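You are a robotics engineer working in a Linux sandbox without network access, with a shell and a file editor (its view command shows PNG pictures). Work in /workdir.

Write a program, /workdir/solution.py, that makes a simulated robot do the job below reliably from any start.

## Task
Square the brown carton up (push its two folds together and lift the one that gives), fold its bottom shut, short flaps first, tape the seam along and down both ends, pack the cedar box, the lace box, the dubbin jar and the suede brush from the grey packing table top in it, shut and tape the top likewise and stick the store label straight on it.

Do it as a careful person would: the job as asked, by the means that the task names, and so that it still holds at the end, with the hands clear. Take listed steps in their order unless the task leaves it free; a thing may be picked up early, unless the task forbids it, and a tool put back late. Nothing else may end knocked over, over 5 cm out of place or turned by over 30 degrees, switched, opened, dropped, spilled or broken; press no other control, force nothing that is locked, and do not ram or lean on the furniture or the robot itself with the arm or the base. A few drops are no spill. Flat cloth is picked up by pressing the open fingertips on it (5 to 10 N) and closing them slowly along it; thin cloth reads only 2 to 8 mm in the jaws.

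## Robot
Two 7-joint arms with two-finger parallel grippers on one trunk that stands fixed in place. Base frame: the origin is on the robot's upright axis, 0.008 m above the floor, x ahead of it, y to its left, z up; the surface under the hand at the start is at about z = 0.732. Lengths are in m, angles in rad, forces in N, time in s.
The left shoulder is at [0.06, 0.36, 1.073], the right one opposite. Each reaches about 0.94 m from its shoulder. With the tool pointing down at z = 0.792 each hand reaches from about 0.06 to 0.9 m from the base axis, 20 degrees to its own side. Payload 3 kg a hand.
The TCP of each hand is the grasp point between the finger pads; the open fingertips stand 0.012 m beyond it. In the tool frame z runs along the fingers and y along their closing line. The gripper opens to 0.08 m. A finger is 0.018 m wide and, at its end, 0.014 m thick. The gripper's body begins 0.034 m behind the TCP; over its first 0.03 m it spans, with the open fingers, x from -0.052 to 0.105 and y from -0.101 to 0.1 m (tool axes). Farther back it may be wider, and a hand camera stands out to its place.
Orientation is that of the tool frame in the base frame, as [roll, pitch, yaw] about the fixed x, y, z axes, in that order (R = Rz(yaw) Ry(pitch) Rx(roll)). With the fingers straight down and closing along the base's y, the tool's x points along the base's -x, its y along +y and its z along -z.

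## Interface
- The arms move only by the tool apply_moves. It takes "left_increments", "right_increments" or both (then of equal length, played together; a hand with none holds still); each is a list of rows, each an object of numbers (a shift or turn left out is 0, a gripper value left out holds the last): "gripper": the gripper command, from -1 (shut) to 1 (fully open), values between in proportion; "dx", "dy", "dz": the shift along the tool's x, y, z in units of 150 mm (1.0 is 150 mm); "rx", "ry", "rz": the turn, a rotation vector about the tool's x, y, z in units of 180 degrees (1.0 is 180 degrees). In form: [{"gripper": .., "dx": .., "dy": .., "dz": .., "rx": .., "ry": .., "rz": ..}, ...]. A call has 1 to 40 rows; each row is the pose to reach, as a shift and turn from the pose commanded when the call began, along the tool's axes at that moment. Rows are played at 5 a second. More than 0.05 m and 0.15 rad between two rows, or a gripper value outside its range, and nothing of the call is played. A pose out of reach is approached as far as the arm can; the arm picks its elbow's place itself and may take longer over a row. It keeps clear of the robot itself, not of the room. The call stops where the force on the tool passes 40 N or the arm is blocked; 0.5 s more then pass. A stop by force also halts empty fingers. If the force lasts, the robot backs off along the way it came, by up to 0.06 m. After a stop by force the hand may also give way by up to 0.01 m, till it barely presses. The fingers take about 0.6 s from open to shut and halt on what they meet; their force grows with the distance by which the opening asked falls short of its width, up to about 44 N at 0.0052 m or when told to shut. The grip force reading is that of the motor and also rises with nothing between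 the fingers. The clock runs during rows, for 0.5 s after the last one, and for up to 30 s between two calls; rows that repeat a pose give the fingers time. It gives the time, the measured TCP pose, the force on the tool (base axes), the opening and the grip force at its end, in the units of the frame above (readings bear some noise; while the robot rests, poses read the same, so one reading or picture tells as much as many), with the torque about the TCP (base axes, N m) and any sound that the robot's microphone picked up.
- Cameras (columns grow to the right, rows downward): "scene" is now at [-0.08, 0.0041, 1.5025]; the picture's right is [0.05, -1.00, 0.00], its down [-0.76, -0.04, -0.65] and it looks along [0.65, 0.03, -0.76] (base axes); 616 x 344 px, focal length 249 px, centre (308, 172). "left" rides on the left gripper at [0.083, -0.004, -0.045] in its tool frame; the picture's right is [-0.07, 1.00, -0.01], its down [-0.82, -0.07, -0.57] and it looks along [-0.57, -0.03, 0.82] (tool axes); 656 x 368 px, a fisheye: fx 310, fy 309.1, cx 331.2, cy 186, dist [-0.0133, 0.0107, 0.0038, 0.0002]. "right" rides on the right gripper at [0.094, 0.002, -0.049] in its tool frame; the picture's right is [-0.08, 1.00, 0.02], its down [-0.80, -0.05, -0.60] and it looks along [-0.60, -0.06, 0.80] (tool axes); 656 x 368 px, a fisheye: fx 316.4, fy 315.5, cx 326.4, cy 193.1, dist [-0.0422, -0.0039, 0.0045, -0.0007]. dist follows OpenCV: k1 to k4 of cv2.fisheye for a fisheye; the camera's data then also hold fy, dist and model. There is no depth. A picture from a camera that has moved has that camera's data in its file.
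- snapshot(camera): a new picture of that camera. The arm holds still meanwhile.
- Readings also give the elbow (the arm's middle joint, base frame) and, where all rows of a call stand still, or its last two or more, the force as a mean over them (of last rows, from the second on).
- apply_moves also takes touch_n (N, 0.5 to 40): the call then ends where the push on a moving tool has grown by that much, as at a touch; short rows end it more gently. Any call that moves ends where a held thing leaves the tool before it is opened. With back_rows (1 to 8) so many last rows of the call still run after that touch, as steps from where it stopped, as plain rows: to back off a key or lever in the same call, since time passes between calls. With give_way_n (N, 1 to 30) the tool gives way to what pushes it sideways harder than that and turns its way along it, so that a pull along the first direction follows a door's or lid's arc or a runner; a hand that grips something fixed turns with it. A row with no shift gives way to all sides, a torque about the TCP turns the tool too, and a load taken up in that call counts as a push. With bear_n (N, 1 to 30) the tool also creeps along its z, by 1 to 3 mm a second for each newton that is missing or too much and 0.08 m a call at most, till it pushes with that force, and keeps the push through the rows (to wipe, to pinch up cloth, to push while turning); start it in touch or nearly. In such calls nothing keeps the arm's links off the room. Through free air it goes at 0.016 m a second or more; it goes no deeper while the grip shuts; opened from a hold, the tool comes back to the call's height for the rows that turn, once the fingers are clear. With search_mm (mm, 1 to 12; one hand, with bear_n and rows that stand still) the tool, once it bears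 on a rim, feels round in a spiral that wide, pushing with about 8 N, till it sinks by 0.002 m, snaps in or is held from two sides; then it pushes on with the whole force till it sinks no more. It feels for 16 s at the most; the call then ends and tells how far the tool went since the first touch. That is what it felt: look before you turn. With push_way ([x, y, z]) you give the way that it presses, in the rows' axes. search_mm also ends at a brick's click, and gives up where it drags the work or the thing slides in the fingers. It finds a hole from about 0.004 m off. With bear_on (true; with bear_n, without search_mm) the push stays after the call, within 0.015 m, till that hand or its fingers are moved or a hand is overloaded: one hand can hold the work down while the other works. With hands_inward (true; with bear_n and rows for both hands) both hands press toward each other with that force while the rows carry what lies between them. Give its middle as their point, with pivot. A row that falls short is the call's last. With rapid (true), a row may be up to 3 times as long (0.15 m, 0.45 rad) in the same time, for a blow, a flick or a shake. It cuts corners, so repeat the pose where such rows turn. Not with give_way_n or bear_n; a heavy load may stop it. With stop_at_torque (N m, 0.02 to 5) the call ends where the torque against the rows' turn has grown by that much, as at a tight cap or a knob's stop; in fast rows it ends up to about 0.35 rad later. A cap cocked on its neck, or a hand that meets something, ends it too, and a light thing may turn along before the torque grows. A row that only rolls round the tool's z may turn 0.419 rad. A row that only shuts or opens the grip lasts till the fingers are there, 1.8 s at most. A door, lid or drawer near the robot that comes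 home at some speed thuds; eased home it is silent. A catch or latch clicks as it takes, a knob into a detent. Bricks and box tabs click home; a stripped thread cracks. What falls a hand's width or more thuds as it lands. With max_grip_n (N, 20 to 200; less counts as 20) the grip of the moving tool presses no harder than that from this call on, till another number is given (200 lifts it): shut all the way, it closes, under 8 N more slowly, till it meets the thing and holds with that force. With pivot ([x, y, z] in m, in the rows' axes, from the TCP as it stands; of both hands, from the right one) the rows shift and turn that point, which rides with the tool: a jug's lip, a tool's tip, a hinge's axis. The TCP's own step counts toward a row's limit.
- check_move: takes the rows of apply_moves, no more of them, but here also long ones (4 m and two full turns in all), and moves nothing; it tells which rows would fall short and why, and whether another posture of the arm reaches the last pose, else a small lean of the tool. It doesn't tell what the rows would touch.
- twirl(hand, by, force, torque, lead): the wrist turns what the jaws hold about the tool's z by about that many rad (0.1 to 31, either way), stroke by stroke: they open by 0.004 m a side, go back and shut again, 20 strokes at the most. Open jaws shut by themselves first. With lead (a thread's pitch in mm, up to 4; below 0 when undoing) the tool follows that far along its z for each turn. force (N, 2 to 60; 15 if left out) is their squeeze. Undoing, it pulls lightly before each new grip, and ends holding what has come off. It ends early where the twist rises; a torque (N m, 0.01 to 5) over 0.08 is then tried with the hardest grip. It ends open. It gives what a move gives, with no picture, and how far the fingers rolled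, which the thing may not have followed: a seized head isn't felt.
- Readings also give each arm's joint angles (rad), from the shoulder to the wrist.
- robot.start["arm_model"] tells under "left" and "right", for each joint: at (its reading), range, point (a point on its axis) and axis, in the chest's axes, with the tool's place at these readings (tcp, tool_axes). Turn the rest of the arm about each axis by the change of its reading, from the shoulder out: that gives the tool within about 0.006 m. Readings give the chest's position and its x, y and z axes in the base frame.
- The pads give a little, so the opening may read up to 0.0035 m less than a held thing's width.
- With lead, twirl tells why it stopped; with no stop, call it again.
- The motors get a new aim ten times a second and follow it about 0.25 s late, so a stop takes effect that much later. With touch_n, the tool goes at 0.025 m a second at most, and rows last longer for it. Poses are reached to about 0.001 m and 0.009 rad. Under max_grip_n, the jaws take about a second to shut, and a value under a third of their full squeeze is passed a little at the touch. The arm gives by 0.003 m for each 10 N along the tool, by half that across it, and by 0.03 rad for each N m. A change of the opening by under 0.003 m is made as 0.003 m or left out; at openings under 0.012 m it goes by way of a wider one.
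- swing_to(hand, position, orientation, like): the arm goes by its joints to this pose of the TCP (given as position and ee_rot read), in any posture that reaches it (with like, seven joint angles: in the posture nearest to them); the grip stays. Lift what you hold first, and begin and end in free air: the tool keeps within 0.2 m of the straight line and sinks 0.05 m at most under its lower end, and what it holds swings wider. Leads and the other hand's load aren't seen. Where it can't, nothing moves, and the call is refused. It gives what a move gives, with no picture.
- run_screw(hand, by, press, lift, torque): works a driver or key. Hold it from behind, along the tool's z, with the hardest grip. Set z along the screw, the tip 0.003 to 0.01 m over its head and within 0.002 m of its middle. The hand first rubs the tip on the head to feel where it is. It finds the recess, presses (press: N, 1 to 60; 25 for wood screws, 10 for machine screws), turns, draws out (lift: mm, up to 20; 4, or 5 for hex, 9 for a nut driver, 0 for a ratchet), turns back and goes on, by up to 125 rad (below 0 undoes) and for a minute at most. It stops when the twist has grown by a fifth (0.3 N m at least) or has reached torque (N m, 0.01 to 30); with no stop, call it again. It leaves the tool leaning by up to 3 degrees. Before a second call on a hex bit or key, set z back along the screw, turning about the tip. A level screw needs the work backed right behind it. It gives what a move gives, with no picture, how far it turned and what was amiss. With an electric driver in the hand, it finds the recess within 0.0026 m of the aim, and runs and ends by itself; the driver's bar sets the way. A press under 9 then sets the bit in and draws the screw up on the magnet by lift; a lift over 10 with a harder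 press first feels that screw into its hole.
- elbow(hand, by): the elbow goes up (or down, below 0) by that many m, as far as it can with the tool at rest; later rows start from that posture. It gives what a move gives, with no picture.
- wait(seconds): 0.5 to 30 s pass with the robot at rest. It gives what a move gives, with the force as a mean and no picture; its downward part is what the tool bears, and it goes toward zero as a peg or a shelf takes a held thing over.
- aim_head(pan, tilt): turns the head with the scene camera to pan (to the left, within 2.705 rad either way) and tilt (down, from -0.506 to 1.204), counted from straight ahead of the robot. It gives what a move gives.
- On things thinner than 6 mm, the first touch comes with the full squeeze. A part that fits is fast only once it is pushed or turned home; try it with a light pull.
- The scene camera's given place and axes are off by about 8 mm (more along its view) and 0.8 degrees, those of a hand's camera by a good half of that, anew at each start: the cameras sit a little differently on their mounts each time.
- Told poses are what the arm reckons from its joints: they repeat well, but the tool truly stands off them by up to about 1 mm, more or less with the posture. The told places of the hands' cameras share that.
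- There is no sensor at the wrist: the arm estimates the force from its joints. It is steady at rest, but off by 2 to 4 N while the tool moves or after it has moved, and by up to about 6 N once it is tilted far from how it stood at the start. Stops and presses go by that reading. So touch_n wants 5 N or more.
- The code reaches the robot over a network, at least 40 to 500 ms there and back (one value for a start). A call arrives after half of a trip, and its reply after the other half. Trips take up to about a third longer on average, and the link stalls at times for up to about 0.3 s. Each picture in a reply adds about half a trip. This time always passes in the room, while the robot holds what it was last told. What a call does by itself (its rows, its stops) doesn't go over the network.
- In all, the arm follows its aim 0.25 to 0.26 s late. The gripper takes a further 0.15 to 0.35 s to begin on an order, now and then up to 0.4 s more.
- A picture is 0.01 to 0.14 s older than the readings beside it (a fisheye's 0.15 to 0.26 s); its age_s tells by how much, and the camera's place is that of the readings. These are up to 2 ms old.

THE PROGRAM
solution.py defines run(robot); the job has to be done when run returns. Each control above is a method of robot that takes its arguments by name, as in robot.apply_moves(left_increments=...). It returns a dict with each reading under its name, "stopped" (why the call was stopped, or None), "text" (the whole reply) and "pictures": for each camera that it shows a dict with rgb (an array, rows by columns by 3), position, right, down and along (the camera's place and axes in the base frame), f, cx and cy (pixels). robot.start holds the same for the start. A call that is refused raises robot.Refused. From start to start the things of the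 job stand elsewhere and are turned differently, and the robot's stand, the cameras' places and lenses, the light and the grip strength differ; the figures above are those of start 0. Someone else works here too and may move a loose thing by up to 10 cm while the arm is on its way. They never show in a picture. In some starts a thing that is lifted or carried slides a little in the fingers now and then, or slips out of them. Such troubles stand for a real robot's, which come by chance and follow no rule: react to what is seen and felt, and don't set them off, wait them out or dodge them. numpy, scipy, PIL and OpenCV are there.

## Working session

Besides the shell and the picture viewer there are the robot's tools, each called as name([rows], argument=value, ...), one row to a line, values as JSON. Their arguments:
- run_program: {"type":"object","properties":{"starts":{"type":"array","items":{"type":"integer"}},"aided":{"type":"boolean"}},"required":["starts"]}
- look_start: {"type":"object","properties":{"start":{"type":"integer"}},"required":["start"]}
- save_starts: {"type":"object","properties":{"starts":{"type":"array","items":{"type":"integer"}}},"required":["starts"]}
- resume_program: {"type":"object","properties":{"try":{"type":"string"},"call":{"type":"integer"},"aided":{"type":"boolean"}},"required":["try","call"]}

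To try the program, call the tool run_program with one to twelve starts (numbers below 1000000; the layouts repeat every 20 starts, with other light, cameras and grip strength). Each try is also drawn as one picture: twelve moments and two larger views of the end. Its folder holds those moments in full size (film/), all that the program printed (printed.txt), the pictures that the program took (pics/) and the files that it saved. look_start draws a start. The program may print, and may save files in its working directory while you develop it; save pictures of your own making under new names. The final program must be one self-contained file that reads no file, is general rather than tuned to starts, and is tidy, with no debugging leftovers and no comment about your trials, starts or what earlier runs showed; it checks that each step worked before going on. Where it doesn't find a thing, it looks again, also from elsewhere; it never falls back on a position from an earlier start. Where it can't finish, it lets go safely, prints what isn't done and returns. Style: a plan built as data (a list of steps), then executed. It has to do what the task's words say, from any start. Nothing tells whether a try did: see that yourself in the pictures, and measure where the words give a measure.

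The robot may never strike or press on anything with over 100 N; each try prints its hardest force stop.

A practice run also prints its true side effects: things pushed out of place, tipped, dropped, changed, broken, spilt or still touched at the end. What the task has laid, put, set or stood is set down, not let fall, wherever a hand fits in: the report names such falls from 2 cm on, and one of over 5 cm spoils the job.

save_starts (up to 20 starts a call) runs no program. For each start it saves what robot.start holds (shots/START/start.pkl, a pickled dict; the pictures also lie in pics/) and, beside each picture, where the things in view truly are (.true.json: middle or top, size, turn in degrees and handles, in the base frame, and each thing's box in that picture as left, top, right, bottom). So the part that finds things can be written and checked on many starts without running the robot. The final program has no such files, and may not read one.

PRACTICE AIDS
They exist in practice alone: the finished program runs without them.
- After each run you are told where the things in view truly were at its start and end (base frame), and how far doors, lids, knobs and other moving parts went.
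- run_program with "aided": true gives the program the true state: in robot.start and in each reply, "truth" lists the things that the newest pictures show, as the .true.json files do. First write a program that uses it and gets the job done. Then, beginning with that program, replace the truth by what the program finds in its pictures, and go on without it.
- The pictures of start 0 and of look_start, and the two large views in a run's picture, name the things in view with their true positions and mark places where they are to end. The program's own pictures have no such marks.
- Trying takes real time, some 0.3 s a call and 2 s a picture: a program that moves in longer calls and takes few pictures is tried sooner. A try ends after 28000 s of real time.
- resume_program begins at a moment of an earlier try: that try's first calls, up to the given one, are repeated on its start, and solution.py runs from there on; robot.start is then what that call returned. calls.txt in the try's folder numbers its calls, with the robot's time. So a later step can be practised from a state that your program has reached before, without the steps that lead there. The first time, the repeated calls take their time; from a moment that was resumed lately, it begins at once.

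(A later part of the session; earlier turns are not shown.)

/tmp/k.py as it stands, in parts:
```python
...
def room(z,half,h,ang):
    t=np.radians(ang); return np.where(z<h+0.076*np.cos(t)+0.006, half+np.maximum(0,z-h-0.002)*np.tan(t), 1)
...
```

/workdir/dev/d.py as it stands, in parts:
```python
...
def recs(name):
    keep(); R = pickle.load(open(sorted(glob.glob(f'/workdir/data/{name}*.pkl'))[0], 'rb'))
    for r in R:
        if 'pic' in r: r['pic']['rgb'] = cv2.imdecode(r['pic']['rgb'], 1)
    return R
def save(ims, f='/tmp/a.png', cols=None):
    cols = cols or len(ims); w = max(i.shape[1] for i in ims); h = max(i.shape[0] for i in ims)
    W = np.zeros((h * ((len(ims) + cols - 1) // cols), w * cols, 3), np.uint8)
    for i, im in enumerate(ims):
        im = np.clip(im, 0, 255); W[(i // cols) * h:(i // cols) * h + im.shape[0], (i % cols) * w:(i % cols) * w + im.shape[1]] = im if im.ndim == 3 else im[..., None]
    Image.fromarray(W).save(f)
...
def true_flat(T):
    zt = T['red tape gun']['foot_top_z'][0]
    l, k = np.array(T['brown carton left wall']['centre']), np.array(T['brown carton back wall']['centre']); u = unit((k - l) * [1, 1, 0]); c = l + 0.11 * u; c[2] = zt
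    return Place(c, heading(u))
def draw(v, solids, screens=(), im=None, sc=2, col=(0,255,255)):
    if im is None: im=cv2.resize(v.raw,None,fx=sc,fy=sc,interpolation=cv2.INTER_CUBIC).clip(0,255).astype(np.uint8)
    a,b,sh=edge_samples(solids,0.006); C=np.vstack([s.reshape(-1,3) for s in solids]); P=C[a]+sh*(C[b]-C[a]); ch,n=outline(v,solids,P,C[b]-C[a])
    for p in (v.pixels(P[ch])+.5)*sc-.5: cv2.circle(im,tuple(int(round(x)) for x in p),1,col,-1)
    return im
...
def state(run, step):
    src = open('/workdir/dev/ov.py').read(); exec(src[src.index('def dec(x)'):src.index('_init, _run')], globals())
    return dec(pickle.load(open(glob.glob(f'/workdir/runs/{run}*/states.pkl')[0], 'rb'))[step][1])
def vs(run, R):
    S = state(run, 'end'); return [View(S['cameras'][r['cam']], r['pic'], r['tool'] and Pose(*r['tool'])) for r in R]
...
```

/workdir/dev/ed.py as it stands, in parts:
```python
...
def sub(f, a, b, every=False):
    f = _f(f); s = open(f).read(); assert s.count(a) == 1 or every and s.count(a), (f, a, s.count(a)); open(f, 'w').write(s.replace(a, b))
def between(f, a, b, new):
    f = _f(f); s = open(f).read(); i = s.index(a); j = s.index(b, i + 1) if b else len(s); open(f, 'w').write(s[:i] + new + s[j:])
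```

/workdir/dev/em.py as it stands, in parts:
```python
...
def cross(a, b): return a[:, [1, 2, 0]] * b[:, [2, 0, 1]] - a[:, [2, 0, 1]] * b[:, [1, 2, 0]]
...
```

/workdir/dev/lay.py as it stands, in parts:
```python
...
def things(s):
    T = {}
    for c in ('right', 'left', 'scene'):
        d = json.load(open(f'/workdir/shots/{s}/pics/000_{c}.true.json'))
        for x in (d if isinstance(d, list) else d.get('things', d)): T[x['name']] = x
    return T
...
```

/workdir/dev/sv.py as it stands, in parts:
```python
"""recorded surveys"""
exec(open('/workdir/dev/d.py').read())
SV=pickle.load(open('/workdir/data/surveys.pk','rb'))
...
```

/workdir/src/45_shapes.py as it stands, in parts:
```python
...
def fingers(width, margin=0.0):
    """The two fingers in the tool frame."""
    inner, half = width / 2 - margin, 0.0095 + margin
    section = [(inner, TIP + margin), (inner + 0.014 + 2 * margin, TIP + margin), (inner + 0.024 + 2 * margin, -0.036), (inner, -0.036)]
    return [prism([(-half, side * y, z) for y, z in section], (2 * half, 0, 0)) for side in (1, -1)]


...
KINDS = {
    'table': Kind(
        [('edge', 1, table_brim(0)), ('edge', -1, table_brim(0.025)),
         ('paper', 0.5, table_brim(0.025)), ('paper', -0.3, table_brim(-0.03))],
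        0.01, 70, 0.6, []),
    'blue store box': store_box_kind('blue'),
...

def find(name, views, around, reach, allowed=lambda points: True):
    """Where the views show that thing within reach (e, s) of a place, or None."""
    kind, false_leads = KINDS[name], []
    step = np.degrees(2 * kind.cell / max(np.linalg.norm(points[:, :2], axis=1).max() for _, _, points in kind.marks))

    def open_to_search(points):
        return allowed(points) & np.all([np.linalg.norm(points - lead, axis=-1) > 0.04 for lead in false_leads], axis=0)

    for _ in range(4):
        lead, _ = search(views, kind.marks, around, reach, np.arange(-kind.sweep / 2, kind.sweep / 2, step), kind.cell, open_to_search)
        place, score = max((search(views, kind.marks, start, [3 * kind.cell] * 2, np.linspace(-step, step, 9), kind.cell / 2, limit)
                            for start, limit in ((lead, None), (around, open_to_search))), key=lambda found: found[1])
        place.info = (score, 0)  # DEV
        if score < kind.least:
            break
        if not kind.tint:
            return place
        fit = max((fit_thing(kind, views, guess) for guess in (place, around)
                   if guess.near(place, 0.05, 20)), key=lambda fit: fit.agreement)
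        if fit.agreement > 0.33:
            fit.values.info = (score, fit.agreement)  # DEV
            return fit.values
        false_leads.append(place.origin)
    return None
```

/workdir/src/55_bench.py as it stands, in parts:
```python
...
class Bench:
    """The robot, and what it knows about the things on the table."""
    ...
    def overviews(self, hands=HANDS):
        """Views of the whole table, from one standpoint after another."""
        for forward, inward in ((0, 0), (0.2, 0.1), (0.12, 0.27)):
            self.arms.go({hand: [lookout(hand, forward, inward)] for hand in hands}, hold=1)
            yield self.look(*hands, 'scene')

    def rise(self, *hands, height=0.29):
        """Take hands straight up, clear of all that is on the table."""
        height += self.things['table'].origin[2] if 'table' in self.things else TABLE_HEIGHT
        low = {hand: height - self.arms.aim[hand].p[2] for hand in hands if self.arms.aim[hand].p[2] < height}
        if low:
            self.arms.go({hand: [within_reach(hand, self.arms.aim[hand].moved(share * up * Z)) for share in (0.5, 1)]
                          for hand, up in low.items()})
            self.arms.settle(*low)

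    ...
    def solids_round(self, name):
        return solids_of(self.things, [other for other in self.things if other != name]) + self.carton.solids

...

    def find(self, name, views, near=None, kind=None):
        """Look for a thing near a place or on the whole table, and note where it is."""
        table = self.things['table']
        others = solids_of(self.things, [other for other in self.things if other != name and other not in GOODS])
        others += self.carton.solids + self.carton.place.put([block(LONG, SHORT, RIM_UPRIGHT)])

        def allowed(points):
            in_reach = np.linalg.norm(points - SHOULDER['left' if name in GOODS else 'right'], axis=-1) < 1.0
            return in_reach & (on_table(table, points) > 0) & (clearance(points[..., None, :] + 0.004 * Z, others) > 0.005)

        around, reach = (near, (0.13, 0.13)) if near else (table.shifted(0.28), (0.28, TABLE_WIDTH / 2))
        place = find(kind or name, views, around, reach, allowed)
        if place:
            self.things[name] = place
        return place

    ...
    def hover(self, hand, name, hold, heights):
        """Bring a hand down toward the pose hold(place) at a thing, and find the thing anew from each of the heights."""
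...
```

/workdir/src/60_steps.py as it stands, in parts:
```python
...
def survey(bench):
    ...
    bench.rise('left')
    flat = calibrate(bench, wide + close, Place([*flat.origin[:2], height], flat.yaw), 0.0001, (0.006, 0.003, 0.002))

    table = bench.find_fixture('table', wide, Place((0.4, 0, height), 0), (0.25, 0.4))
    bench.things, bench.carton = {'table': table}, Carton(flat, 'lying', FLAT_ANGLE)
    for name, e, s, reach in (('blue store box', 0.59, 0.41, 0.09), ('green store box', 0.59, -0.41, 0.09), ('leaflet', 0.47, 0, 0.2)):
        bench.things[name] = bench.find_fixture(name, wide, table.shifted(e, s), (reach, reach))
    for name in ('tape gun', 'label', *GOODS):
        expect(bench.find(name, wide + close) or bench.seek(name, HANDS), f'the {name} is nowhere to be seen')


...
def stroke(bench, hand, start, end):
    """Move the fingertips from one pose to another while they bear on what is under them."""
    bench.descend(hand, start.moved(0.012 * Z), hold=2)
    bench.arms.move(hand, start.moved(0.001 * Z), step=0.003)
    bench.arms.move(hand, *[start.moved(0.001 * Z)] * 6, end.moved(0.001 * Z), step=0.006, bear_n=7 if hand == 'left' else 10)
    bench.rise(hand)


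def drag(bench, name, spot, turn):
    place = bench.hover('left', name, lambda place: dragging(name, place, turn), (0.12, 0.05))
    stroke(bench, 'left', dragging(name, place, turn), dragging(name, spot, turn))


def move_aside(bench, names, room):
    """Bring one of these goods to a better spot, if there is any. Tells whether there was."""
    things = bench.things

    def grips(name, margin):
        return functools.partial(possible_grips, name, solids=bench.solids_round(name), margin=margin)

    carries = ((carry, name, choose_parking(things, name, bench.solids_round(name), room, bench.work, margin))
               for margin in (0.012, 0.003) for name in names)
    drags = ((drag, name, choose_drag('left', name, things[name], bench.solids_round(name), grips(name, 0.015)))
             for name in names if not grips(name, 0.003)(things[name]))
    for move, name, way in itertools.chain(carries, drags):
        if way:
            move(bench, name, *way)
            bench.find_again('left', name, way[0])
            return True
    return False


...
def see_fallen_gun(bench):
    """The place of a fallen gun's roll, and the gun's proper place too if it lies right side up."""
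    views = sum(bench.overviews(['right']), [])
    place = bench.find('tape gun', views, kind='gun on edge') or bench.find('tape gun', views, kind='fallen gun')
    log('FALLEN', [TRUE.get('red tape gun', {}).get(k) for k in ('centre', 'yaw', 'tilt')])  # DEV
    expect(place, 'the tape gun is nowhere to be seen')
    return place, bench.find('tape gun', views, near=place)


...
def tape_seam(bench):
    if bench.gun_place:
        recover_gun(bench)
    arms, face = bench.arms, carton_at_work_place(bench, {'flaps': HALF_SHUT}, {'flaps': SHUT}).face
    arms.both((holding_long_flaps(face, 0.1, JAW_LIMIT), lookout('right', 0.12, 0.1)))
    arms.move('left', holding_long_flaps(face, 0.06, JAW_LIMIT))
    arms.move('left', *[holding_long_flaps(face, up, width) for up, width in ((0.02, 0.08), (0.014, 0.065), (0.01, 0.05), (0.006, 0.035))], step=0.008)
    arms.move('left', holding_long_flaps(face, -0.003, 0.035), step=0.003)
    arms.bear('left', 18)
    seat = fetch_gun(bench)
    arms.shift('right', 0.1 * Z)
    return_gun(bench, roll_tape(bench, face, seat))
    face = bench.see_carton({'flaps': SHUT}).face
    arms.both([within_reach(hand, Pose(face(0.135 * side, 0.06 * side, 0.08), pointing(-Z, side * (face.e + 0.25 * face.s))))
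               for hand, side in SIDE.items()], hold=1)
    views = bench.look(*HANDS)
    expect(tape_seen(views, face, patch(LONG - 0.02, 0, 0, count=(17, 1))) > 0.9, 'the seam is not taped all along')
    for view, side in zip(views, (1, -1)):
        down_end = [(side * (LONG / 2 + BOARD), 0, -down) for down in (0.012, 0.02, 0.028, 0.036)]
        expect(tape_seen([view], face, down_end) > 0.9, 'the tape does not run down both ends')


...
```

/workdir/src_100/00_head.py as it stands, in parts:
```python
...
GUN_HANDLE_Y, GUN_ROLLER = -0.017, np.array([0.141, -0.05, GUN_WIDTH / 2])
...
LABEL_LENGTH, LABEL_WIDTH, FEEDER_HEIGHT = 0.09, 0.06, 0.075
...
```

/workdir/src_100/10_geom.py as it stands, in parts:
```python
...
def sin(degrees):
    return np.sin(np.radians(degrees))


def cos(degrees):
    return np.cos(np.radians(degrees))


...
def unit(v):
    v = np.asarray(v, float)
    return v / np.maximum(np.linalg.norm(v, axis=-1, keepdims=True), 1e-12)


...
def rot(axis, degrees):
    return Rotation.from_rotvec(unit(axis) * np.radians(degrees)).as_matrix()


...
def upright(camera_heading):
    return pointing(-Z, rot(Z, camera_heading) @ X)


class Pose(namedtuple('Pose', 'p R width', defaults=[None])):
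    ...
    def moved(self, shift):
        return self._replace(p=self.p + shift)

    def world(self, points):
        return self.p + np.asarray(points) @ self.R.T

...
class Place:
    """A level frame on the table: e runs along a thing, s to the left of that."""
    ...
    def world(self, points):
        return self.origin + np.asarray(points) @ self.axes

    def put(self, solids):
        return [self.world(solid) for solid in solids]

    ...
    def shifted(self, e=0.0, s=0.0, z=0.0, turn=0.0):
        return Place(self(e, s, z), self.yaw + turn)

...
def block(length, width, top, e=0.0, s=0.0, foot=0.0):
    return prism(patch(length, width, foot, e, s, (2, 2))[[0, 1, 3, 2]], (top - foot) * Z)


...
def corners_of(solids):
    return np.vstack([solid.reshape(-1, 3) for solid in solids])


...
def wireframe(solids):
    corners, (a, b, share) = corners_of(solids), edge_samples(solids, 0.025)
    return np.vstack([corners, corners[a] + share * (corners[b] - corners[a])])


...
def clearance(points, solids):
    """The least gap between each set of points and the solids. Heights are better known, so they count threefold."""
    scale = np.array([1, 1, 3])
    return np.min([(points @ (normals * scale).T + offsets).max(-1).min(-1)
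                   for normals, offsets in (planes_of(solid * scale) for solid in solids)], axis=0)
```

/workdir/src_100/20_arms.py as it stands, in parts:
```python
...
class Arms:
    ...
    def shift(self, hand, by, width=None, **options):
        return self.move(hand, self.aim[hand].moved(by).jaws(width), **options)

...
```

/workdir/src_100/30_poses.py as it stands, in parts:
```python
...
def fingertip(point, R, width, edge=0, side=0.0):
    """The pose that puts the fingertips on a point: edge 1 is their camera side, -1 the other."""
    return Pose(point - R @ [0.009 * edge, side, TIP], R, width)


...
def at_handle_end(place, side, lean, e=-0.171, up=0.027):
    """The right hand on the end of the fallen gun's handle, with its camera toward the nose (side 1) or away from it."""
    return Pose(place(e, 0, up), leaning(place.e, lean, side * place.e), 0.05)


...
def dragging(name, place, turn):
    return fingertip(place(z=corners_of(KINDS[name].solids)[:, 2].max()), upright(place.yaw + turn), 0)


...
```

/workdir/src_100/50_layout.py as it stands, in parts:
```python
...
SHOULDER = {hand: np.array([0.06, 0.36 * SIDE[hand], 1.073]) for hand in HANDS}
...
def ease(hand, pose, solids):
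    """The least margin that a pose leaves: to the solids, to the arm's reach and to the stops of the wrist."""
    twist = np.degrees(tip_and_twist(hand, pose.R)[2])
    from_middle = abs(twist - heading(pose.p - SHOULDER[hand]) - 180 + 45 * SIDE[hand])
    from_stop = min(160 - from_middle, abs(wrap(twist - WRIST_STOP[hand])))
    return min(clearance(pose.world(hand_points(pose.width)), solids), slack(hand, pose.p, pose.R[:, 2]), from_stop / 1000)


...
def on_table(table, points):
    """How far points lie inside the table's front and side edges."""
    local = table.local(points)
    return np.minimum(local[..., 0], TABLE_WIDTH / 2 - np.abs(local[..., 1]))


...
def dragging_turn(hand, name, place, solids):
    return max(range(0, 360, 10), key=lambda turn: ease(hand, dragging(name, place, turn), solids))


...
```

View /tmp/a.png

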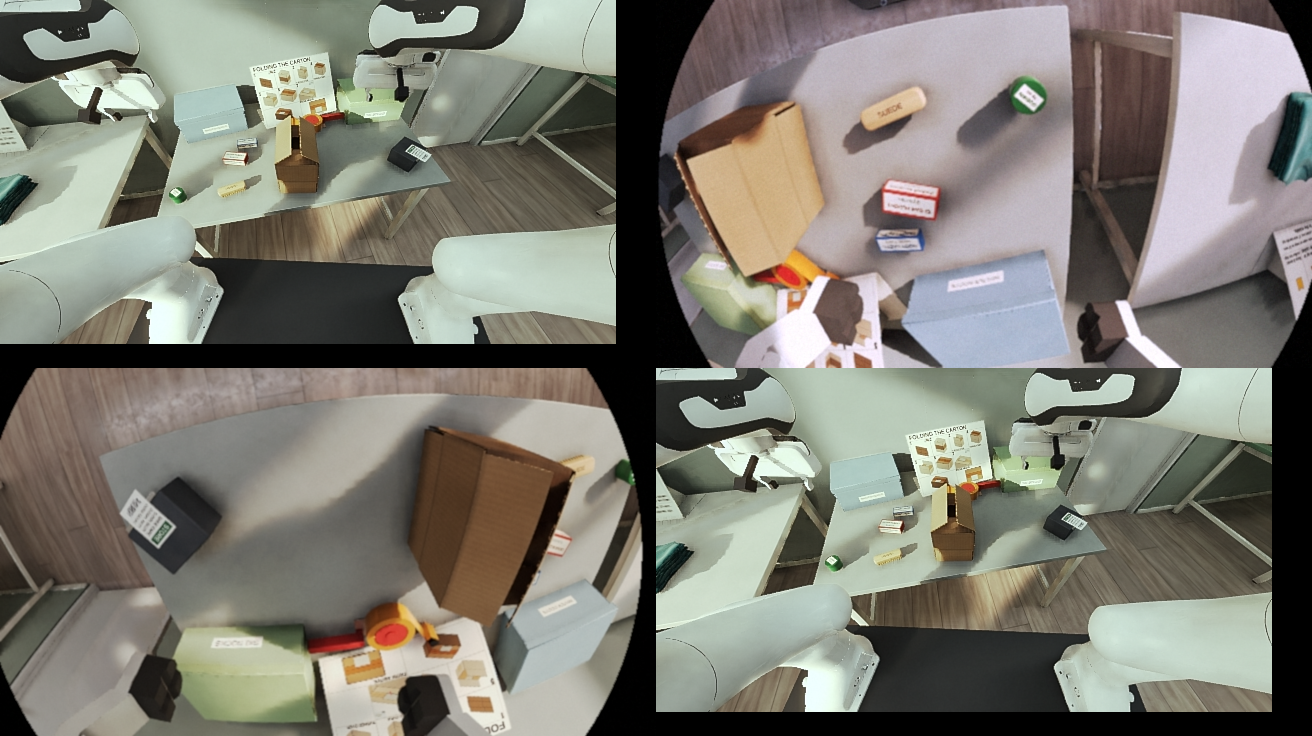

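```bash
cd /workdir && sed -n '/^def dragging/,/^$/p;/^def at_handle_end/,/^$/p;/^def gripping/,/^$/p;/^def fingertip/,/^$/p' src/30_poses.py; sed -n '/^def possible_grips/,$p' src/50_layout.py; sed -n 510,564p src/60_steps.py; grep -h -A1 '^FIND fallen gun \[\|^FIND gun on edge \[' runs/{08,09,10,11}*/log.txt | grep 'FIND [fg]' | cut -c1-50 | awk '!s[substr($0,1,32)]++' | head -40
```

```text
def fingertip(point, R, width, edge=0, side=0.0):
    """The pose that puts the fingertips on a point: edge 1 is their camera side, -1 the other."""
    return Pose(point - R @ [0.009 * edge, side, TIP], R, width)

def at_handle_end(place, side, lean, e=-0.171, up=0.027):
    """The right hand on the end of the fallen gun's handle, with its camera toward the nose (side 1) or away from it."""
    return Pose(place(e, 0, up), leaning(place.e, lean, side * place.e), 0.05)

def gripping(name, place, turn, lean=None):
    """The left hand round one of the goods, with its camera turned by that angle from the thing's length."""
    (_, width, height), (off_middle, depth, packing_lean), _ = GOODS[name]
    along = place.shifted(turn=turn)
    return Pose(along(off_middle, 0, height - depth), leaning(along.e, packing_lean if lean is None else lean, along.e),
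                width + 0.024)

def dragging(name, place, turn):
    return fingertip(place(z=corners_of(KINDS[name].solids)[:, 2].max()), upright(place.yaw + turn), 0)

def possible_grips(name, place, solids, margin):
    """The turns and leans with which the hand can take a thing, leaving that margin."""
    return [(turn, lean) for lean in (8, 0, 20, -15, 32, -30) for turn in grip_turns(name)
            if ease('left', gripping(name, place, turn, lean), solids) > margin]


def choose_parking(things, name, solids, room, work, margin):
    """The nearest spot out of the way from which a thing can be packed, with the turn and lean of a grip to get it there."""
    table, place, shape = things['table'], things[name], wireframe(KINDS[name].solids)
    later, grips = round_open_carton(things, name, work), possible_grips(name, place, solids, margin)[:8]
    spots = [table.shifted(e, s, turn=turn) for e in np.arange(0.05, 0.5, 0.02) for s in np.arange(-0.1, 0.56, 0.02)
             for turn in range(0, 360, 30)]
    low = cKDTree(room[room[:, 2] < table.origin[2] + GOODS[name].size[2] + 0.007, :2])
    spots.sort(key=lambda spot: (work.local(spot.origin)[1] < 0, spot.distance(place) + abs(wrap(spot.yaw - place.yaw)) / 2000))
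    for spot in spots if grips else ():
        points = spot.world(shape)
        if (on_table(table, points).min() > 0.015 + margin and low.query(points[:, :2])[0].min() > 0.025
                and clearance(points, solids) > 0.012 + 2 * margin and easiest_grip(name, spot, later)[1] > 0.016):
            for grip in grips:
                if ease('left', gripping(name, spot, *grip), solids) > margin:
                    return spot, grip
    return None


def dragging_turn(hand, name, place, solids):
    return max(range(0, 360, 10), key=lambda turn: ease(hand, dragging(name, place, turn), solids))


def choose_drag(hand, name, place, solids, will_do):
    """The nearest spot that will do to which a thing can be dragged, and the turn of the hand that drags it."""
    shape, turn = wireframe(KINDS[name].solids), dragging_turn(hand, name, place, solids)
    gap = min(clearance(place.world(shape), solids), 0.008)
    for length, way in itertools.product(np.arange(0.02, 0.25, 0.01), range(0, 360, 15)):
        path = [place.shifted(far * cos(way), far * sin(way)) for far in np.linspace(length, 0, 5)]
        if (all(clearance(spot.world(shape), solids) >= gap for spot in path) and will_do(path[0])
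                and all(ease(hand, dragging(name, spot, turn), solids) > 0 for spot in path)):
            return path[0], turn
    return None


def stow(bench, name):
    """Set what the left hand holds down in the carton."""
    arms, (roll, tilt, e, s, up), width = bench.arms, GOODS[name].stow, GOODS[name].size[1]
    bench.rise('left')
    if bench.carton.place.local(arms.aim['left'].p)[1] < 0.1:
        arms.move('left', watching('left', bench.carton.place))
    place = bench.see_carton(hands=['right']).place

    def inside(share, above):
        return reaching_in(place, roll * share, tilt, e * share, s, up + above)

    arms.move('left', inside(0, 0.25 - up), inside(0, 0.16 - up))
    try:
        arms.move('left', inside(0, 0.015), step=0.012)
        try:
            arms.move('left', *[inside(share, 0.015 * (1 - share ** 2)) for share in (0.25, 0.5, 0.75, 1)], step=0.005, turn=0.06, hold=1)
            arms.release('left', width + 0.004, width + 0.008, width + 0.014)
            arms.move('left', inside(1, 0.025), inside(0.66, 0.03), inside(0.33, 0.03), step=0.01, turn=0.08)
        finally:
            arms.move('left', inside(0, 0.03), step=0.01, turn=0.08)
    finally:
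        arms.move('left', inside(0, 0.22 - up), step=0.02)


def seen_in_carton(bench, name):
    """Whether a patch of a thing's colour stands out against the carton's floor."""
    place = bench.carton.place
    bench.rise('left', height=0.25)
    bench.arms.move('left', Pose(place(0, -0.005, 0.25), pointing(-Z, place.s), JAW_LIMIT), hold=1)
    view, = bench.look('left')
    pixels = view.pixels(place.world(patch(LONG - 0.04, SHORT - 0.05, 0.04, count=(60, 33))))
    colour, light = (sample(view.contrast(tint), pixels) for tint in (KINDS[name].tint, 'white'))
    log('PACKED', name, (np.percentile(colour, 97) - np.percentile(colour, 30)) / np.percentile(light, 30))  # DEV
    return np.percentile(colour, 97) - np.percentile(colour, 30) > 0.8 * np.percentile(light, 30)


def pack(bench, name):
    things, work = bench.things, bench.carton.place

    def grip(place):
        return easiest_grip(name, place, round_open_carton(things, name, work))

    for _ in range(3):
        if grip(things[name])[1] > 0.001 or not move_aside(bench, [name], work.world(working_needs()[1])):
            break
    take(bench, name, lambda place: grip(place)[:1])
    try:
        stow(bench, name)
    except Slipped:
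        if bench.seek(name, HANDS):
            raise
    expect(seen_in_carton(bench, name), f'the {name} is not seen in the carton')
    del things[name]


FIND fallen gun [   0.639   -0.292 -142.939] [1.42
FIND fallen gun [  0.571  -0.417 -43.088] [1.37 0.
FIND fallen gun [   0.717   -0.272 -184.154] [1.4 
FIND fallen gun [   0.681   -0.26  -183.459] [1.39
FIND fallen gun [  0.57   -0.417 -43.626] [1.37 0.
FIND gun on edge [   0.647   -0.311 -169.652] [1.6
FIND gun on edge [   0.635   -0.235 -177.029] [1.6
FIND fallen gun [   0.625   -0.132 -173.397] [1.39
FIND fallen gun [  0.571  -0.418 -43.485] [1.37 0.
FIND fallen gun [   0.682   -0.339 -133.999] [1.5 
FIND fallen gun [  0.568  -0.416 -43.257] [1.36 0.
FIND fallen gun [  0.702  -0.17  140.43 ] [1.45 0.
FIND fallen gun [  0.563  -0.409 -43.091] [1.36 0.
FIND fallen gun [   0.691   -0.177 -168.849] [1.34
FIND fallen gun [   0.671   -0.182 -168.204] [1.38
FIND fallen gun [  0.563  -0.416 -43.879] [1.38 0.
FIND gun on edge [ 0.629 -0.346 10.013] [1.72 0.44
FIND fallen gun [ 0.599 -0.285 31.273] [1.07 0.54]
FIND fallen gun [ 0.573 -0.269 30.197] [1.08 0.61]
FIND fallen gun [ 0.566 -0.273  6.811] [1.29 0.6 ]
FIND fallen gun [ 0.564 -0.27   8.885] [1.29 0.66]
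FIND fallen gun [  0.65   -0.093 152.689] [1.3  0.
FIND fallen gun [  0.636  -0.098 152.069] [1.36 0.
FIND fallen gun [  0.589  -0.087 152.806] [1.36 0.
FIND fallen gun [  0.612  -0.251 -11.636] [1.32 0.
FIND fallen gun [  0.535  -0.411 -29.146] [1.19 0.
FIND fallen gun [ 0.651  0.015 -4.374] [1.46 0.71]
FIND fallen gun [  0.877   0.04  106.865] [1.34 0.
FIND fallen gun [  0.876   0.04  107.204] [1.34 0.
```

```bash
cd /workdir && python3 - <<'E'
exec(open('dev/ed.py').read())
between('30',"def dragging(","\n\n\n",'''def dragging(name, place, R):
    """A hand turned by R, with its shut fingertips on top of a thing."""
    pose = fingertip(place.origin, R, 0)
    sunk = place.origin[2] - pose.world(corners_of(fingers(0)))[:, 2].min()
    return pose.moved((corners_of(KINDS[name].solids)[:, 2].max() + sunk) * Z)''')
between('50',"def dragging_turn(",None,'''def dragging_hold(hand, name, place, solids):
    """How a hand is turned to drag a thing: as upright as leaves it room."""
    outward = unit((place.origin - SHOULDER[hand]) * [1, 1, 0])
    holds = [max((rot(np.cross(outward, Z), lean) @ upright(place.yaw + turn) for turn in range(0, 360, 10)),
                 key=lambda R: ease(hand, dragging(name, place, R), solids)) for lean in (0, 15, 30, 40, 50)]
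    return max(holds, key=lambda R: min(ease(hand, dragging(name, place, R), solids), 0.008))


def choose_drag(hand, name, place, solids, will_do):
    """The nearest spot that will do to which a thing can be dragged, and how the hand that drags it is turned."""
    shape, R = wireframe(KINDS[name].solids), dragging_hold(hand, name, place, solids)
    gap = min(clearance(place.world(shape), solids), 0.008)
    for length, way in itertools.product(np.arange(0.02, 0.3, 0.01), range(0, 360, 15)):
        path = [place.shifted(far * cos(way), far * sin(way)) for far in np.linspace(length, 0, 5)]
        if (all(clearance(spot.world(shape), solids) >= gap for spot in path) and will_do(path[0])
                and all(ease(hand, dragging(name, spot, R), solids) > 0 for spot in path)):
            return path[0], R
    return None


''')
sub('60',"dragging_turn(","dragging_hold(")
between('60',"def drag(bench","def move_aside",'''def drag(bench, name, spot, R):
    place = bench.hover('left', name, lambda place: dragging(name, place, R), (0.12, 0.05))
    stroke(bench, 'left', dragging(name, place, R), dragging(name, spot, R))


''')
E
sed -n '/^def rot/,/^class Pose/p' src/10_geom.py; grep -n push_way src/*; cat > /tmp/t.py <<'E'
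exec(open('/workdir/dev/d.py').read())
import time
S=state('111_start1176','end'); th=S['things']; b=Bench.__new__(Bench); b.__dict__.update(S)
fallen=Place([0.877,0.04,th['table'].origin[2]],106.9)
home = b.gun_place.shifted(0.036, GUN_HANDLE_Y)
solids = b.solids_round('tape gun') + th['label'].put([block(LABEL_LENGTH, LABEL_WIDTH, FEEDER_HEIGHT)])
def grips(place, way, margin):
    sides = [side for side in (-1, 1) if ease('right', at_handle_end(home, way * side, 0, 0, 0.3), solids) > 0]
    return [(side, lean) for lean in (0, -20, 20, -35, 35) for side in sides if ease('right', at_handle_end(place, side, lean), solids) > margin]
t=time.time(); R=dragging_hold('right','fallen gun',fallen,solids); print(R, ease('right',dragging('fallen gun',fallen,R),solids),time.time()-t)
c=choose_drag('right', 'fallen gun', fallen, solids, lambda spot: on_table(th['table'], spot.origin) > 0.07 and grips(spot, 1, 0.015)); print(c and c[0].values,time.time()-t)
shape=wireframe(KINDS['fallen gun'].solids); print(clearance(fallen.world(shape),solids))
E
python3 /tmp/t.py
```

```text
def rot(axis, degrees):
    return Rotation.from_rotvec(unit(axis) * np.radians(degrees)).as_matrix()


def pointing(fingers, camera):
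    """Tool orientation with the fingers along one direction and the camera toward another."""
    z = unit(fingers)
    x = unit(camera - np.dot(camera, z) * z)
    return np.column_stack([x, np.cross(z, x), z])


def leaning(toward, degrees, camera):
    """Tool orientation with the fingers down and tipped toward a level direction."""
    return pointing(toward * sin(degrees) - Z * cos(degrees), camera)


def upright(camera_heading):
    return pointing(-Z, rot(Z, camera_heading) @ X)


class Pose(namedtuple('Pose', 'p R width', defaults=[None])):
src/20_arms.py:163:        self.move(hand, aim, hold=5, bear_n=newtons, bear_on=True, push_way=[float(v) for v in aim.R.T @ -Z])
[[-0.6734  0.2706  0.688 ]
 [ 0.6266  0.7028  0.3368]
 [-0.3924  0.6579 -0.6428]] -0.0024994616938133762 0.14369678497314453
None 3.9227824211120605
-0.07553346552688966
```

```bash
cd /workdir && ls runs/111_start1176 runs/111_start1176/film; cat > /tmp/t.py <<'E'
exec(open('/workdir/dev/d.py').read())
run='111_start1176'; S=state(run,'end'); th=S['things']; R=recs(run); V=vs(run,R[-3:]); print(th['leaflet'].values)
p=find('leaflet',V,th['leaflet'],(0.2,0.2)); print(p and (p.values,p.info))
Q=[r for r in R if r['call'] in (160,163)]; V=vs(run,Q)
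save([draw(v,th['leaflet'].put(KINDS['leaflet'].solids),sc=1) for v in V]+[R[2]['pic']['rgb'],R[-1]['pic']['rgb']],cols=2)
E
python3 /tmp/t.py
```

```text
runs/111_start1176:
calls.txt
film
film.png
log.txt
pics
printed.txt
solution.py
states.pkl

runs/111_start1176/film:
00_0s.png
01_37s.png
02_80s.png
03_122s.png
04_171s.png
05_217s.png
06_299s.png
07_328s.png
08_350s.png
09_370s.png
10_393s.png
11_410s.png
[0.8353 0.0896 0.7481 7.9334]
(array([ 0.9228,  0.0657,  0.7481, 26.4206]), (1.1681817770004272, 0.65625))Traceback (most recent call last):
  File "/tmp/t.py", line 5, in <module>
    save([draw(v,th['leaflet'].put(KINDS['leaflet'].solids),sc=1) for v in V]+[R[2]['pic']['rgb'],R[-1]['pic']['rgb']],cols=2)
          ~~~~^^^^^^^^^^^^^^^^^^^^^^^^^^^^^^^^^^^^^^^^^^^^^^^^^^^
  File "<string>", line 38, in draw
AttributeError: 'View' object has no attribute 'raw'
```

View /tmp/a.png

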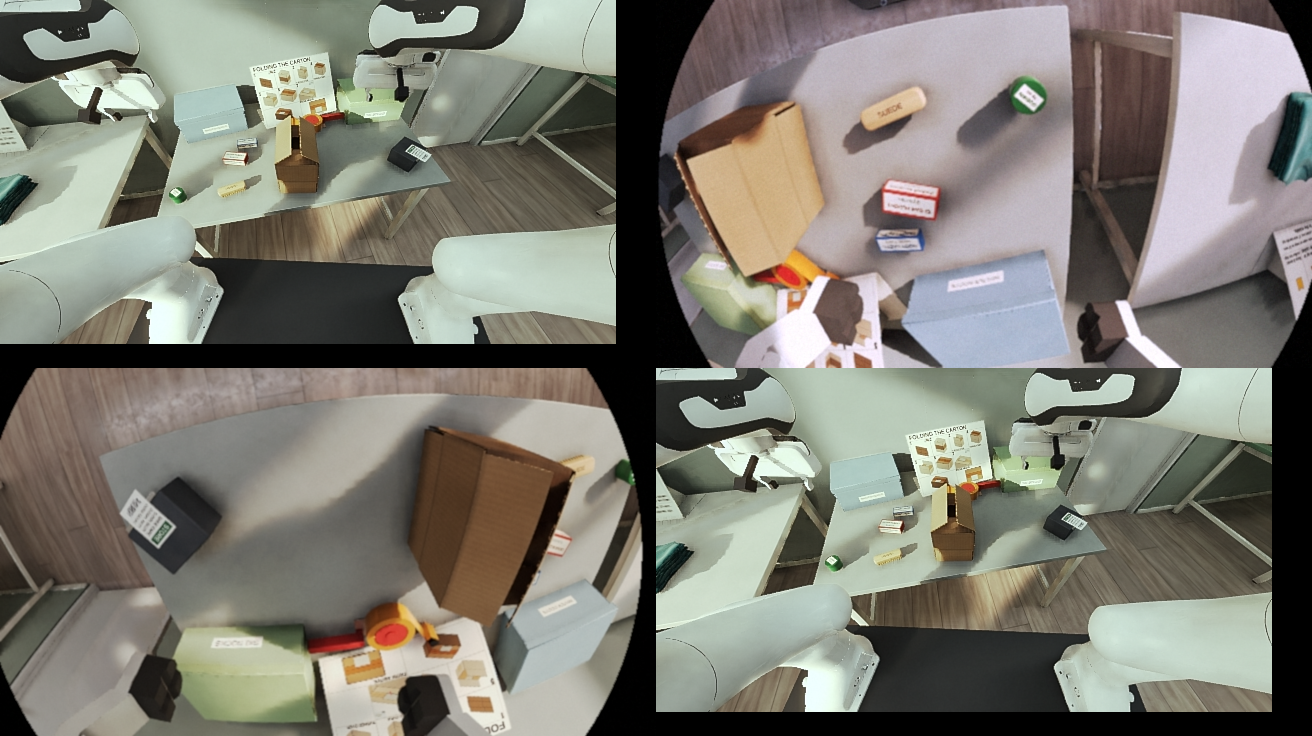

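```bash
cd /workdir && python3 - <<'E'
exec(open('dev/ed.py').read())
sub('55',"def rise(self, *hands, height=0.29):","def rise(self, *hands, height=0.29, **options):")
sub('55',"for hand, up in low.items()})","for hand, up in low.items()}, **options)")
sub('60',"    arms.shift('right', 0.1 * Z)\n    return_gun","    bench.rise('right', height=0.42, step=0.025)\n    return_gun")
sub('60',"""    views = sum(bench.overviews(['right']), [])
    place = bench.find('tape gun', views, kind""","""    views = sum(bench.overviews(['right']), [])
    for name in ('leaflet', 'label'):      # the gun may have knocked them aside
        bench.find(name, views, near=bench.things[name])
    place = bench.find('tape gun', views, kind""")
# surer finds in the survey
sub('45','''def find(name, views, around, reach, allowed=lambda points: True):
    """Where the views show that thing within reach (e, s) of a place, or None."""''','''def find(name, views, around, reach, allowed=lambda points: True, agreement=0.33):
    """Where the views show that thing within reach (e, s) of a place, with that share of its outline at least, or None."""''')
sub('45',"if fit.agreement > 0.33:","if fit.agreement > agreement:")
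sub('55',"def find(self, name, views, near=None, kind=None):","def find(self, name, views, near=None, kind=None, **options):")
sub('55',"around, reach, allowed)","around, reach, allowed, **options)")
sub('60',"bench.find(name, wide + close) or","bench.find(name, wide + close, agreement=0.48) or")
E
grep -n "find" dev/ov.py | head; sed -n 95,166p src/20_arms.py; cat build.py
```

```text
15:_call, _look, _fit, _find = Arms.call, Bench.look, Bench.see_carton, Bench.find
45:def find_(self, name, views, near=None, kind=None):
46:    p = _find(self, name, views, near, kind); t = TRUE.get({'tape gun': 'red tape gun', 'label': 'store label'}.get(name, name))
48:Arms.call, Bench.look, Bench.see_carton, Bench.find = call, look, see_carton, find_
                alarms += 1
                row = re.search(r'row (\d+)', reason)
                count = int(row.group(1)) - 1 if row else count
            elif reason and 'touch_n' in options and 'out of reach' not in reason:
                return True
            elif reason:
                raise Blocked(reason)
            rows = {hand: poses[count:] for hand, poses in rows.items()}
        return False

    def move(self, hand, *poses, **options):
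        return self.go({hand: poses}, **options)

    def both(self, *pairs, **options):
        """Play (left pose, right pose) pairs."""
        return self.go(dict(zip(HANDS, zip(*pairs))), **options)

    def shift(self, hand, by, width=None, **options):
        return self.move(hand, self.aim[hand].moved(by).jaws(width), **options)

    def settle(self, *hands):
        """In free air a hand is where it was told to be."""
        for hand in hands:
            self.aim[hand] = self.pose(hand)

    def repose(self, hand, joints):
        """Bring an arm into the posture nearest to these joint angles (rad), if it can, with the hand where it is."""
        aim = self.aim[hand]
        with contextlib.suppress(Blocked):
            self.call('swing_to', hand=hand, position=aim.p.tolist(), like=[float(angle) for angle in joints],
                      orientation=Rotation.from_matrix(aim.R).as_euler('xyz').tolist())

    def straighten(self, hand):
        """The elbow wanders as an arm works: bring it back in line with the hand."""
        joints = self.readings[hand + '_joint angles']
        if abs(joints[2]) > 0.25:
            self.repose(hand, (joints[0] + joints[2], 0, 0, *joints[3:]))

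    def back_off(self, hand):
        self.shift(hand, 0.005 * Z - 0.035 * self.aim[hand].R[:, 2], step=0.01)

    def shut(self, hand, force=200):
        """Shut the jaws, and tell how wide they stay."""
        opening = self.width(hand)
        self.holds[hand] = Hold(0, lambda: self.release(hand, opening))
        self.shift(hand, 0, width=0, hold=4, max_grip_n=force)
        return self.width(hand)

    def pinch_flap(self, hand):
        expect(self.shut(hand) > 0.001, 'the flap is not between the fingers')
        self.holds[hand] = self.holds[hand]._replace(least_width=0.001)

    def put_back(self, hand):
        if self.holds[hand]:
            self.holds[hand].put_back()

    def check_hold(self, hand):
        if self.holds[hand] and self.width(hand) < self.holds[hand].least_width:
            self.holds[hand] = None
            raise Slipped(f'the {hand} hand is empty')

    def release(self, hand, *widths):
        self.holds[hand] = None
        self.move(hand, *[self.aim[hand].jaws(width) for width in widths], hold=2, max_grip_n=200)

    def bear(self, hand, newtons):
        """Press down with that force; it stays on while the other hand works."""
        aim = self.aim[hand]
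        self.move(hand, aim, hold=5, bear_n=newtons, bear_on=True, push_way=[float(v) for v in aim.R.T @ -Z])
        self.aim[hand] = Pose(self.pose(hand).p - 0.0003 * newtons * Z, aim.R)


"""build.py [run first] [last] : dev build (optionally resuming at step `first` of a run);  build.py final"""
import os, sys, glob, re, pickle, base64
src = ''.join(open(f).read() for f in sorted(glob.glob('/workdir/src/*.py'))); a = sys.argv[1:]
if a == ['final']:
    src = ''.join(l for l in src.splitlines(True) if '# DEV' not in l)
else:
    calls, state, first = 0, None, 0
    if a and not a[0].isdigit():
        first = int(a[1]); calls, st = pickle.load(open(glob.glob(f'/workdir/runs/{a[0]}/states.pkl')[0], 'rb'))[first]; state = base64.b64encode(pickle.dumps(st)).decode(); print('resume', a[0], 'call', calls); a = a[2:]
    names = re.findall(r'^def (\w+)', open('/workdir/src/60_steps.py').read(), re.M)
    src += f'\nCALLS0, STATE, FIRST, LAST, STEPNAMES = {calls}, {state!r}, {first}, {int(a[0]) if a else 99}, {names}\n' + open('/workdir/dev/ov.py').read()
if os.environ.get('EXP'): src += open(os.environ['EXP']).read() + "\nSTEPNAMES.append('exp'); PLAN = (PLAN if LAST < 99 else []) + [wrapped(98, Step('exp', exp))]\n"
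compile(src, 's', 'exec'); open('/workdir/solution.py', 'w').write(src)
```

```bash
cd /workdir && cat runs/111_start1038/printed.txt | cut -c1-200; grep -B7 '^FAIL' runs/111_start1038/log.txt | cut -c1-250
```

```text
Trying to make room on the table: stopped in row 3 (left hand): the force on the tool passed its limit at 40 N (the readings are from after the stop); the commanded pose is now the measured one
While freeing the left hand: the left hand is empty
Trying to tape the top: out of reach
Trying to tape the top: the right hand is empty
Trying to tape the top: out of reach
Trying to lay the label on: stopped in row 3 (left hand): the force on the tool passed its limit at 40 N (the readings are from after the stop); the commanded pose is now the measured one
The carton is packed, taped and labelled.
  #19 t37 L1410 l* [0.613 0.567 0.804] F[-2 -1  1] w80.1 r [ 0.379 -0.47   1.15 ] F[0 0 0] w80.1 
FIND lace box [ 0.612  0.559 78.38 ] [0.79 0.72] [ 2. -2.]
  #21 t39 L1411 l* [0.614 0.567 0.789] F[-1 -2  0] w64.0 r [ 0.379 -0.47   1.15 ] F[ 0  0 -1] w80.1 
  #22 t41 L1412 l* [0.614 0.567 0.753] F[ 0 -2  1] w64.0 r [ 0.379 -0.47   1.15 ] F[ 0  0 -1] w80.1 
  #23 t44 L1413 l* [0.614 0.567 0.754] F[ 0 -2  1] w38.9 r [ 0.379 -0.47   1.15 ] F[ 0  0 -1] w80.1 
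  #24 t45 L1447 l* [0.613 0.566 0.819] F[-1 -2  0] w38.9 r [ 0.379 -0.47   1.15 ] F[-1  0  0] w80.1 
  #25 t46 L1438 l* [0.612 0.589 0.771] F[ 0 -2  2] w39.2 r [ 0.379 -0.47   1.15 ] F[ 0  0 -1] w80.1 stopped in row 3 (left hand): the force on the tool passed its limit at 40 N (the readings are from after the stop); the commanded pose is now the mea
FAIL Blocked('stopped in row 3 (left hand): the force on the tool passed its limit at 40 N (the readings are from after the stop); the commanded pose is now the measured one') [2150, 1489, 1477, 1448, 1438, 353, 348]
--
  #455 t818 L1791 l [0.554 0.214 0.85 ] F[-4  3 18] w60.3 r* [0.222 0.161 0.915] F[-4 -1 -3] w22.0 J2:-0.00 
ROLL 18 aim [-136.   -6.] give [1.4 1. ]
  #456 t819 L1791 l [0.555 0.214 0.85 ] F[-4  3 17] w60.3 r* [0.231 0.163 0.915] F[-6 -1 -3] w22.0 J2:-0.01 
ROLL 18 aim [-125.   -6.] give [-1.7 -1.7]
  #457 t820 L1791 l [0.555 0.214 0.85 ] F[-3  3 17] w60.3 r* [0.232 0.164 0.915] F[-6 -1 -3] w22.0 J2:0.00  heard: rip
ROLL 18 aim [-123.8   -6. ] give [-2.4 -1.5]
  #458 t822 L1792 l [0.556 0.214 0.85 ] F[-1  3 19] w60.3 r* [0.233 0.163 0.879] F[-9 -2 -2] w22.0 J2:-0.00  right hand out of reach, approached as far as the arm can: row 7 (row 7: joint 2, 6 at its end (1 is at the shoulder); short by 0.007 m and 0
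FAIL Blocked('out of reach') [2150, 1825, 1792, 1751, 353, 348]
--
  #494 t889 L1411 l [0.448 0.201 0.85 ] F[-5  2 17] w34.8 r* [0.575 0.02  0.799] F[0 1 1] w49.9 
  #495 t891 L1412 l [0.448 0.201 0.85 ] F[-5  2 17] w34.8 r* [0.574 0.02  0.765] F[-1 -1  2] w49.9 
  #496 t894 L1413 l [0.448 0.201 0.85 ] F[-6  3 18] w34.8 r* [0.574 0.02  0.764] F[-2 -1  1] w22.0 
  #497 t895 L1642 l [0.448 0.201 0.85 ] F[-5  2 17] w34.8 r* [0.574 0.02  0.765] F[-2 -1  1] w27.1 
  #498 t897 L1643 l [0.448 0.201 0.85 ] F[-5  2 16] w34.8 r* [0.595 0.017 0.765] F[-3  0  0] w27.1 
  #499 t899 L1644 l [0.448 0.201 0.85 ] F[-5  2 17] w34.8 r* [0.595 0.017 0.765] F[-2  0  2] w22.0 
  #500 t901 L1646 l [0.448 0.201 0.85 ] F[-5  3 20] w34.8 r* [0.578 0.02  0.826] F[-1 -1 -2] w0.0 stopped in row 5 (right hand): the held thing left the tool; the commanded pose is now the measured one
FAIL Slipped('the right hand is empty') [2150, 1823, 1646, 353, 340, 401]
--
  #568 t1016 L1791 l [0.561 0.212 0.85 ] F[-4  2 19] w59.4 r* [0.238 0.162 0.915] F[-6 -2 -4] w22.0 J2:-0.01 
ROLL 18 aim [-125.   -6.] give [-1.7 -1. ]
  #569 t1017 L1791 l [0.562 0.212 0.85 ] F[-3  2 18] w59.4 r* [0.24  0.162 0.915] F[-8 -2 -4] w22.0 J2:-0.00  heard: rip
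ROLL 18 aim [-122.7   -6. ] give [-3.4 -2.2]
  #570 t1019 L1792 l [0.562 0.212 0.85 ] F[ 0  2 18] w59.4 r* [0.241 0.162 0.871] F[-8 -3 -3] w22.0 J2:0.00  heard: rip
ROLL 18 aim [-121.7  -50. ] give [-3.4 -2. ]
  #571 t1020 L1793 l [0.562 0.212 0.85 ] F[ 0  2 18] w59.4 r* [0.241 0.162 0.872] F[-6 -2 -4] w22.0 J2:0.01  right hand out of reach, approached as far as the arm can: row 1 (row 1: joint 2, 6 at its end (1 is at the shoulder); short by 0.007 m and 0
FAIL Blocked('out of reach') [2150, 1825, 1793, 1751, 353, 348]
--
  #682 t1240 L1943 l* [0.436 0.161 1.008] F[0 0 1] w80.1 r [0.442 0.138 0.868] F[-2 -2  2] w0.4 
LABEL 0.7785281538963318 0.8819444444444444 [-0.    -0.     0.001] 0.366980197403457 true [ 0.001 -0.001  0.001] -0.1893172696935892 [0.866, 0.871]
  #684 t1242 L1980 l [0.436 0.161 1.008] F[0 0 1] w80.1 r* [0.444 0.138 0.86 ] F[-1 -2  5] w0.4 
  #685 t1243 L1981 l* [0.413 0.299 1.008] F[ 0 -2  0] w80.1 r [0.443 0.138 0.86 ] F[ 0 -2  4] w0.4 
  #686 t1247 L1982 l* [0.507 0.171 0.878] F[-1  0  0] w0.0 r [0.443 0.138 0.86 ] F[-2 -1  7] w0.4 
  #687 t1250 L1983 l* [0.505 0.172 0.851] F[-6 -2 13] w0.0 r [0.443 0.138 0.859] F[0 0 5] w0.2 
  #688 t1251 L1985 l [0.506 0.172 0.851] F[1 0 1] w0.0 r* [0.444 0.138 0.866] F[-3 -4  8] w13.4 stopped in row 3 (left hand): the force on the tool passed its limit at 40 N (the readings are from after the stop); the commanded pose is now the mea
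FAIL Blocked('stopped in row 3 (left hand): the force on the tool passed its limit at 40 N (the readings are from after the stop); the commanded pose is now the measured one') [2150, 1985, 1969, 353, 348]
```

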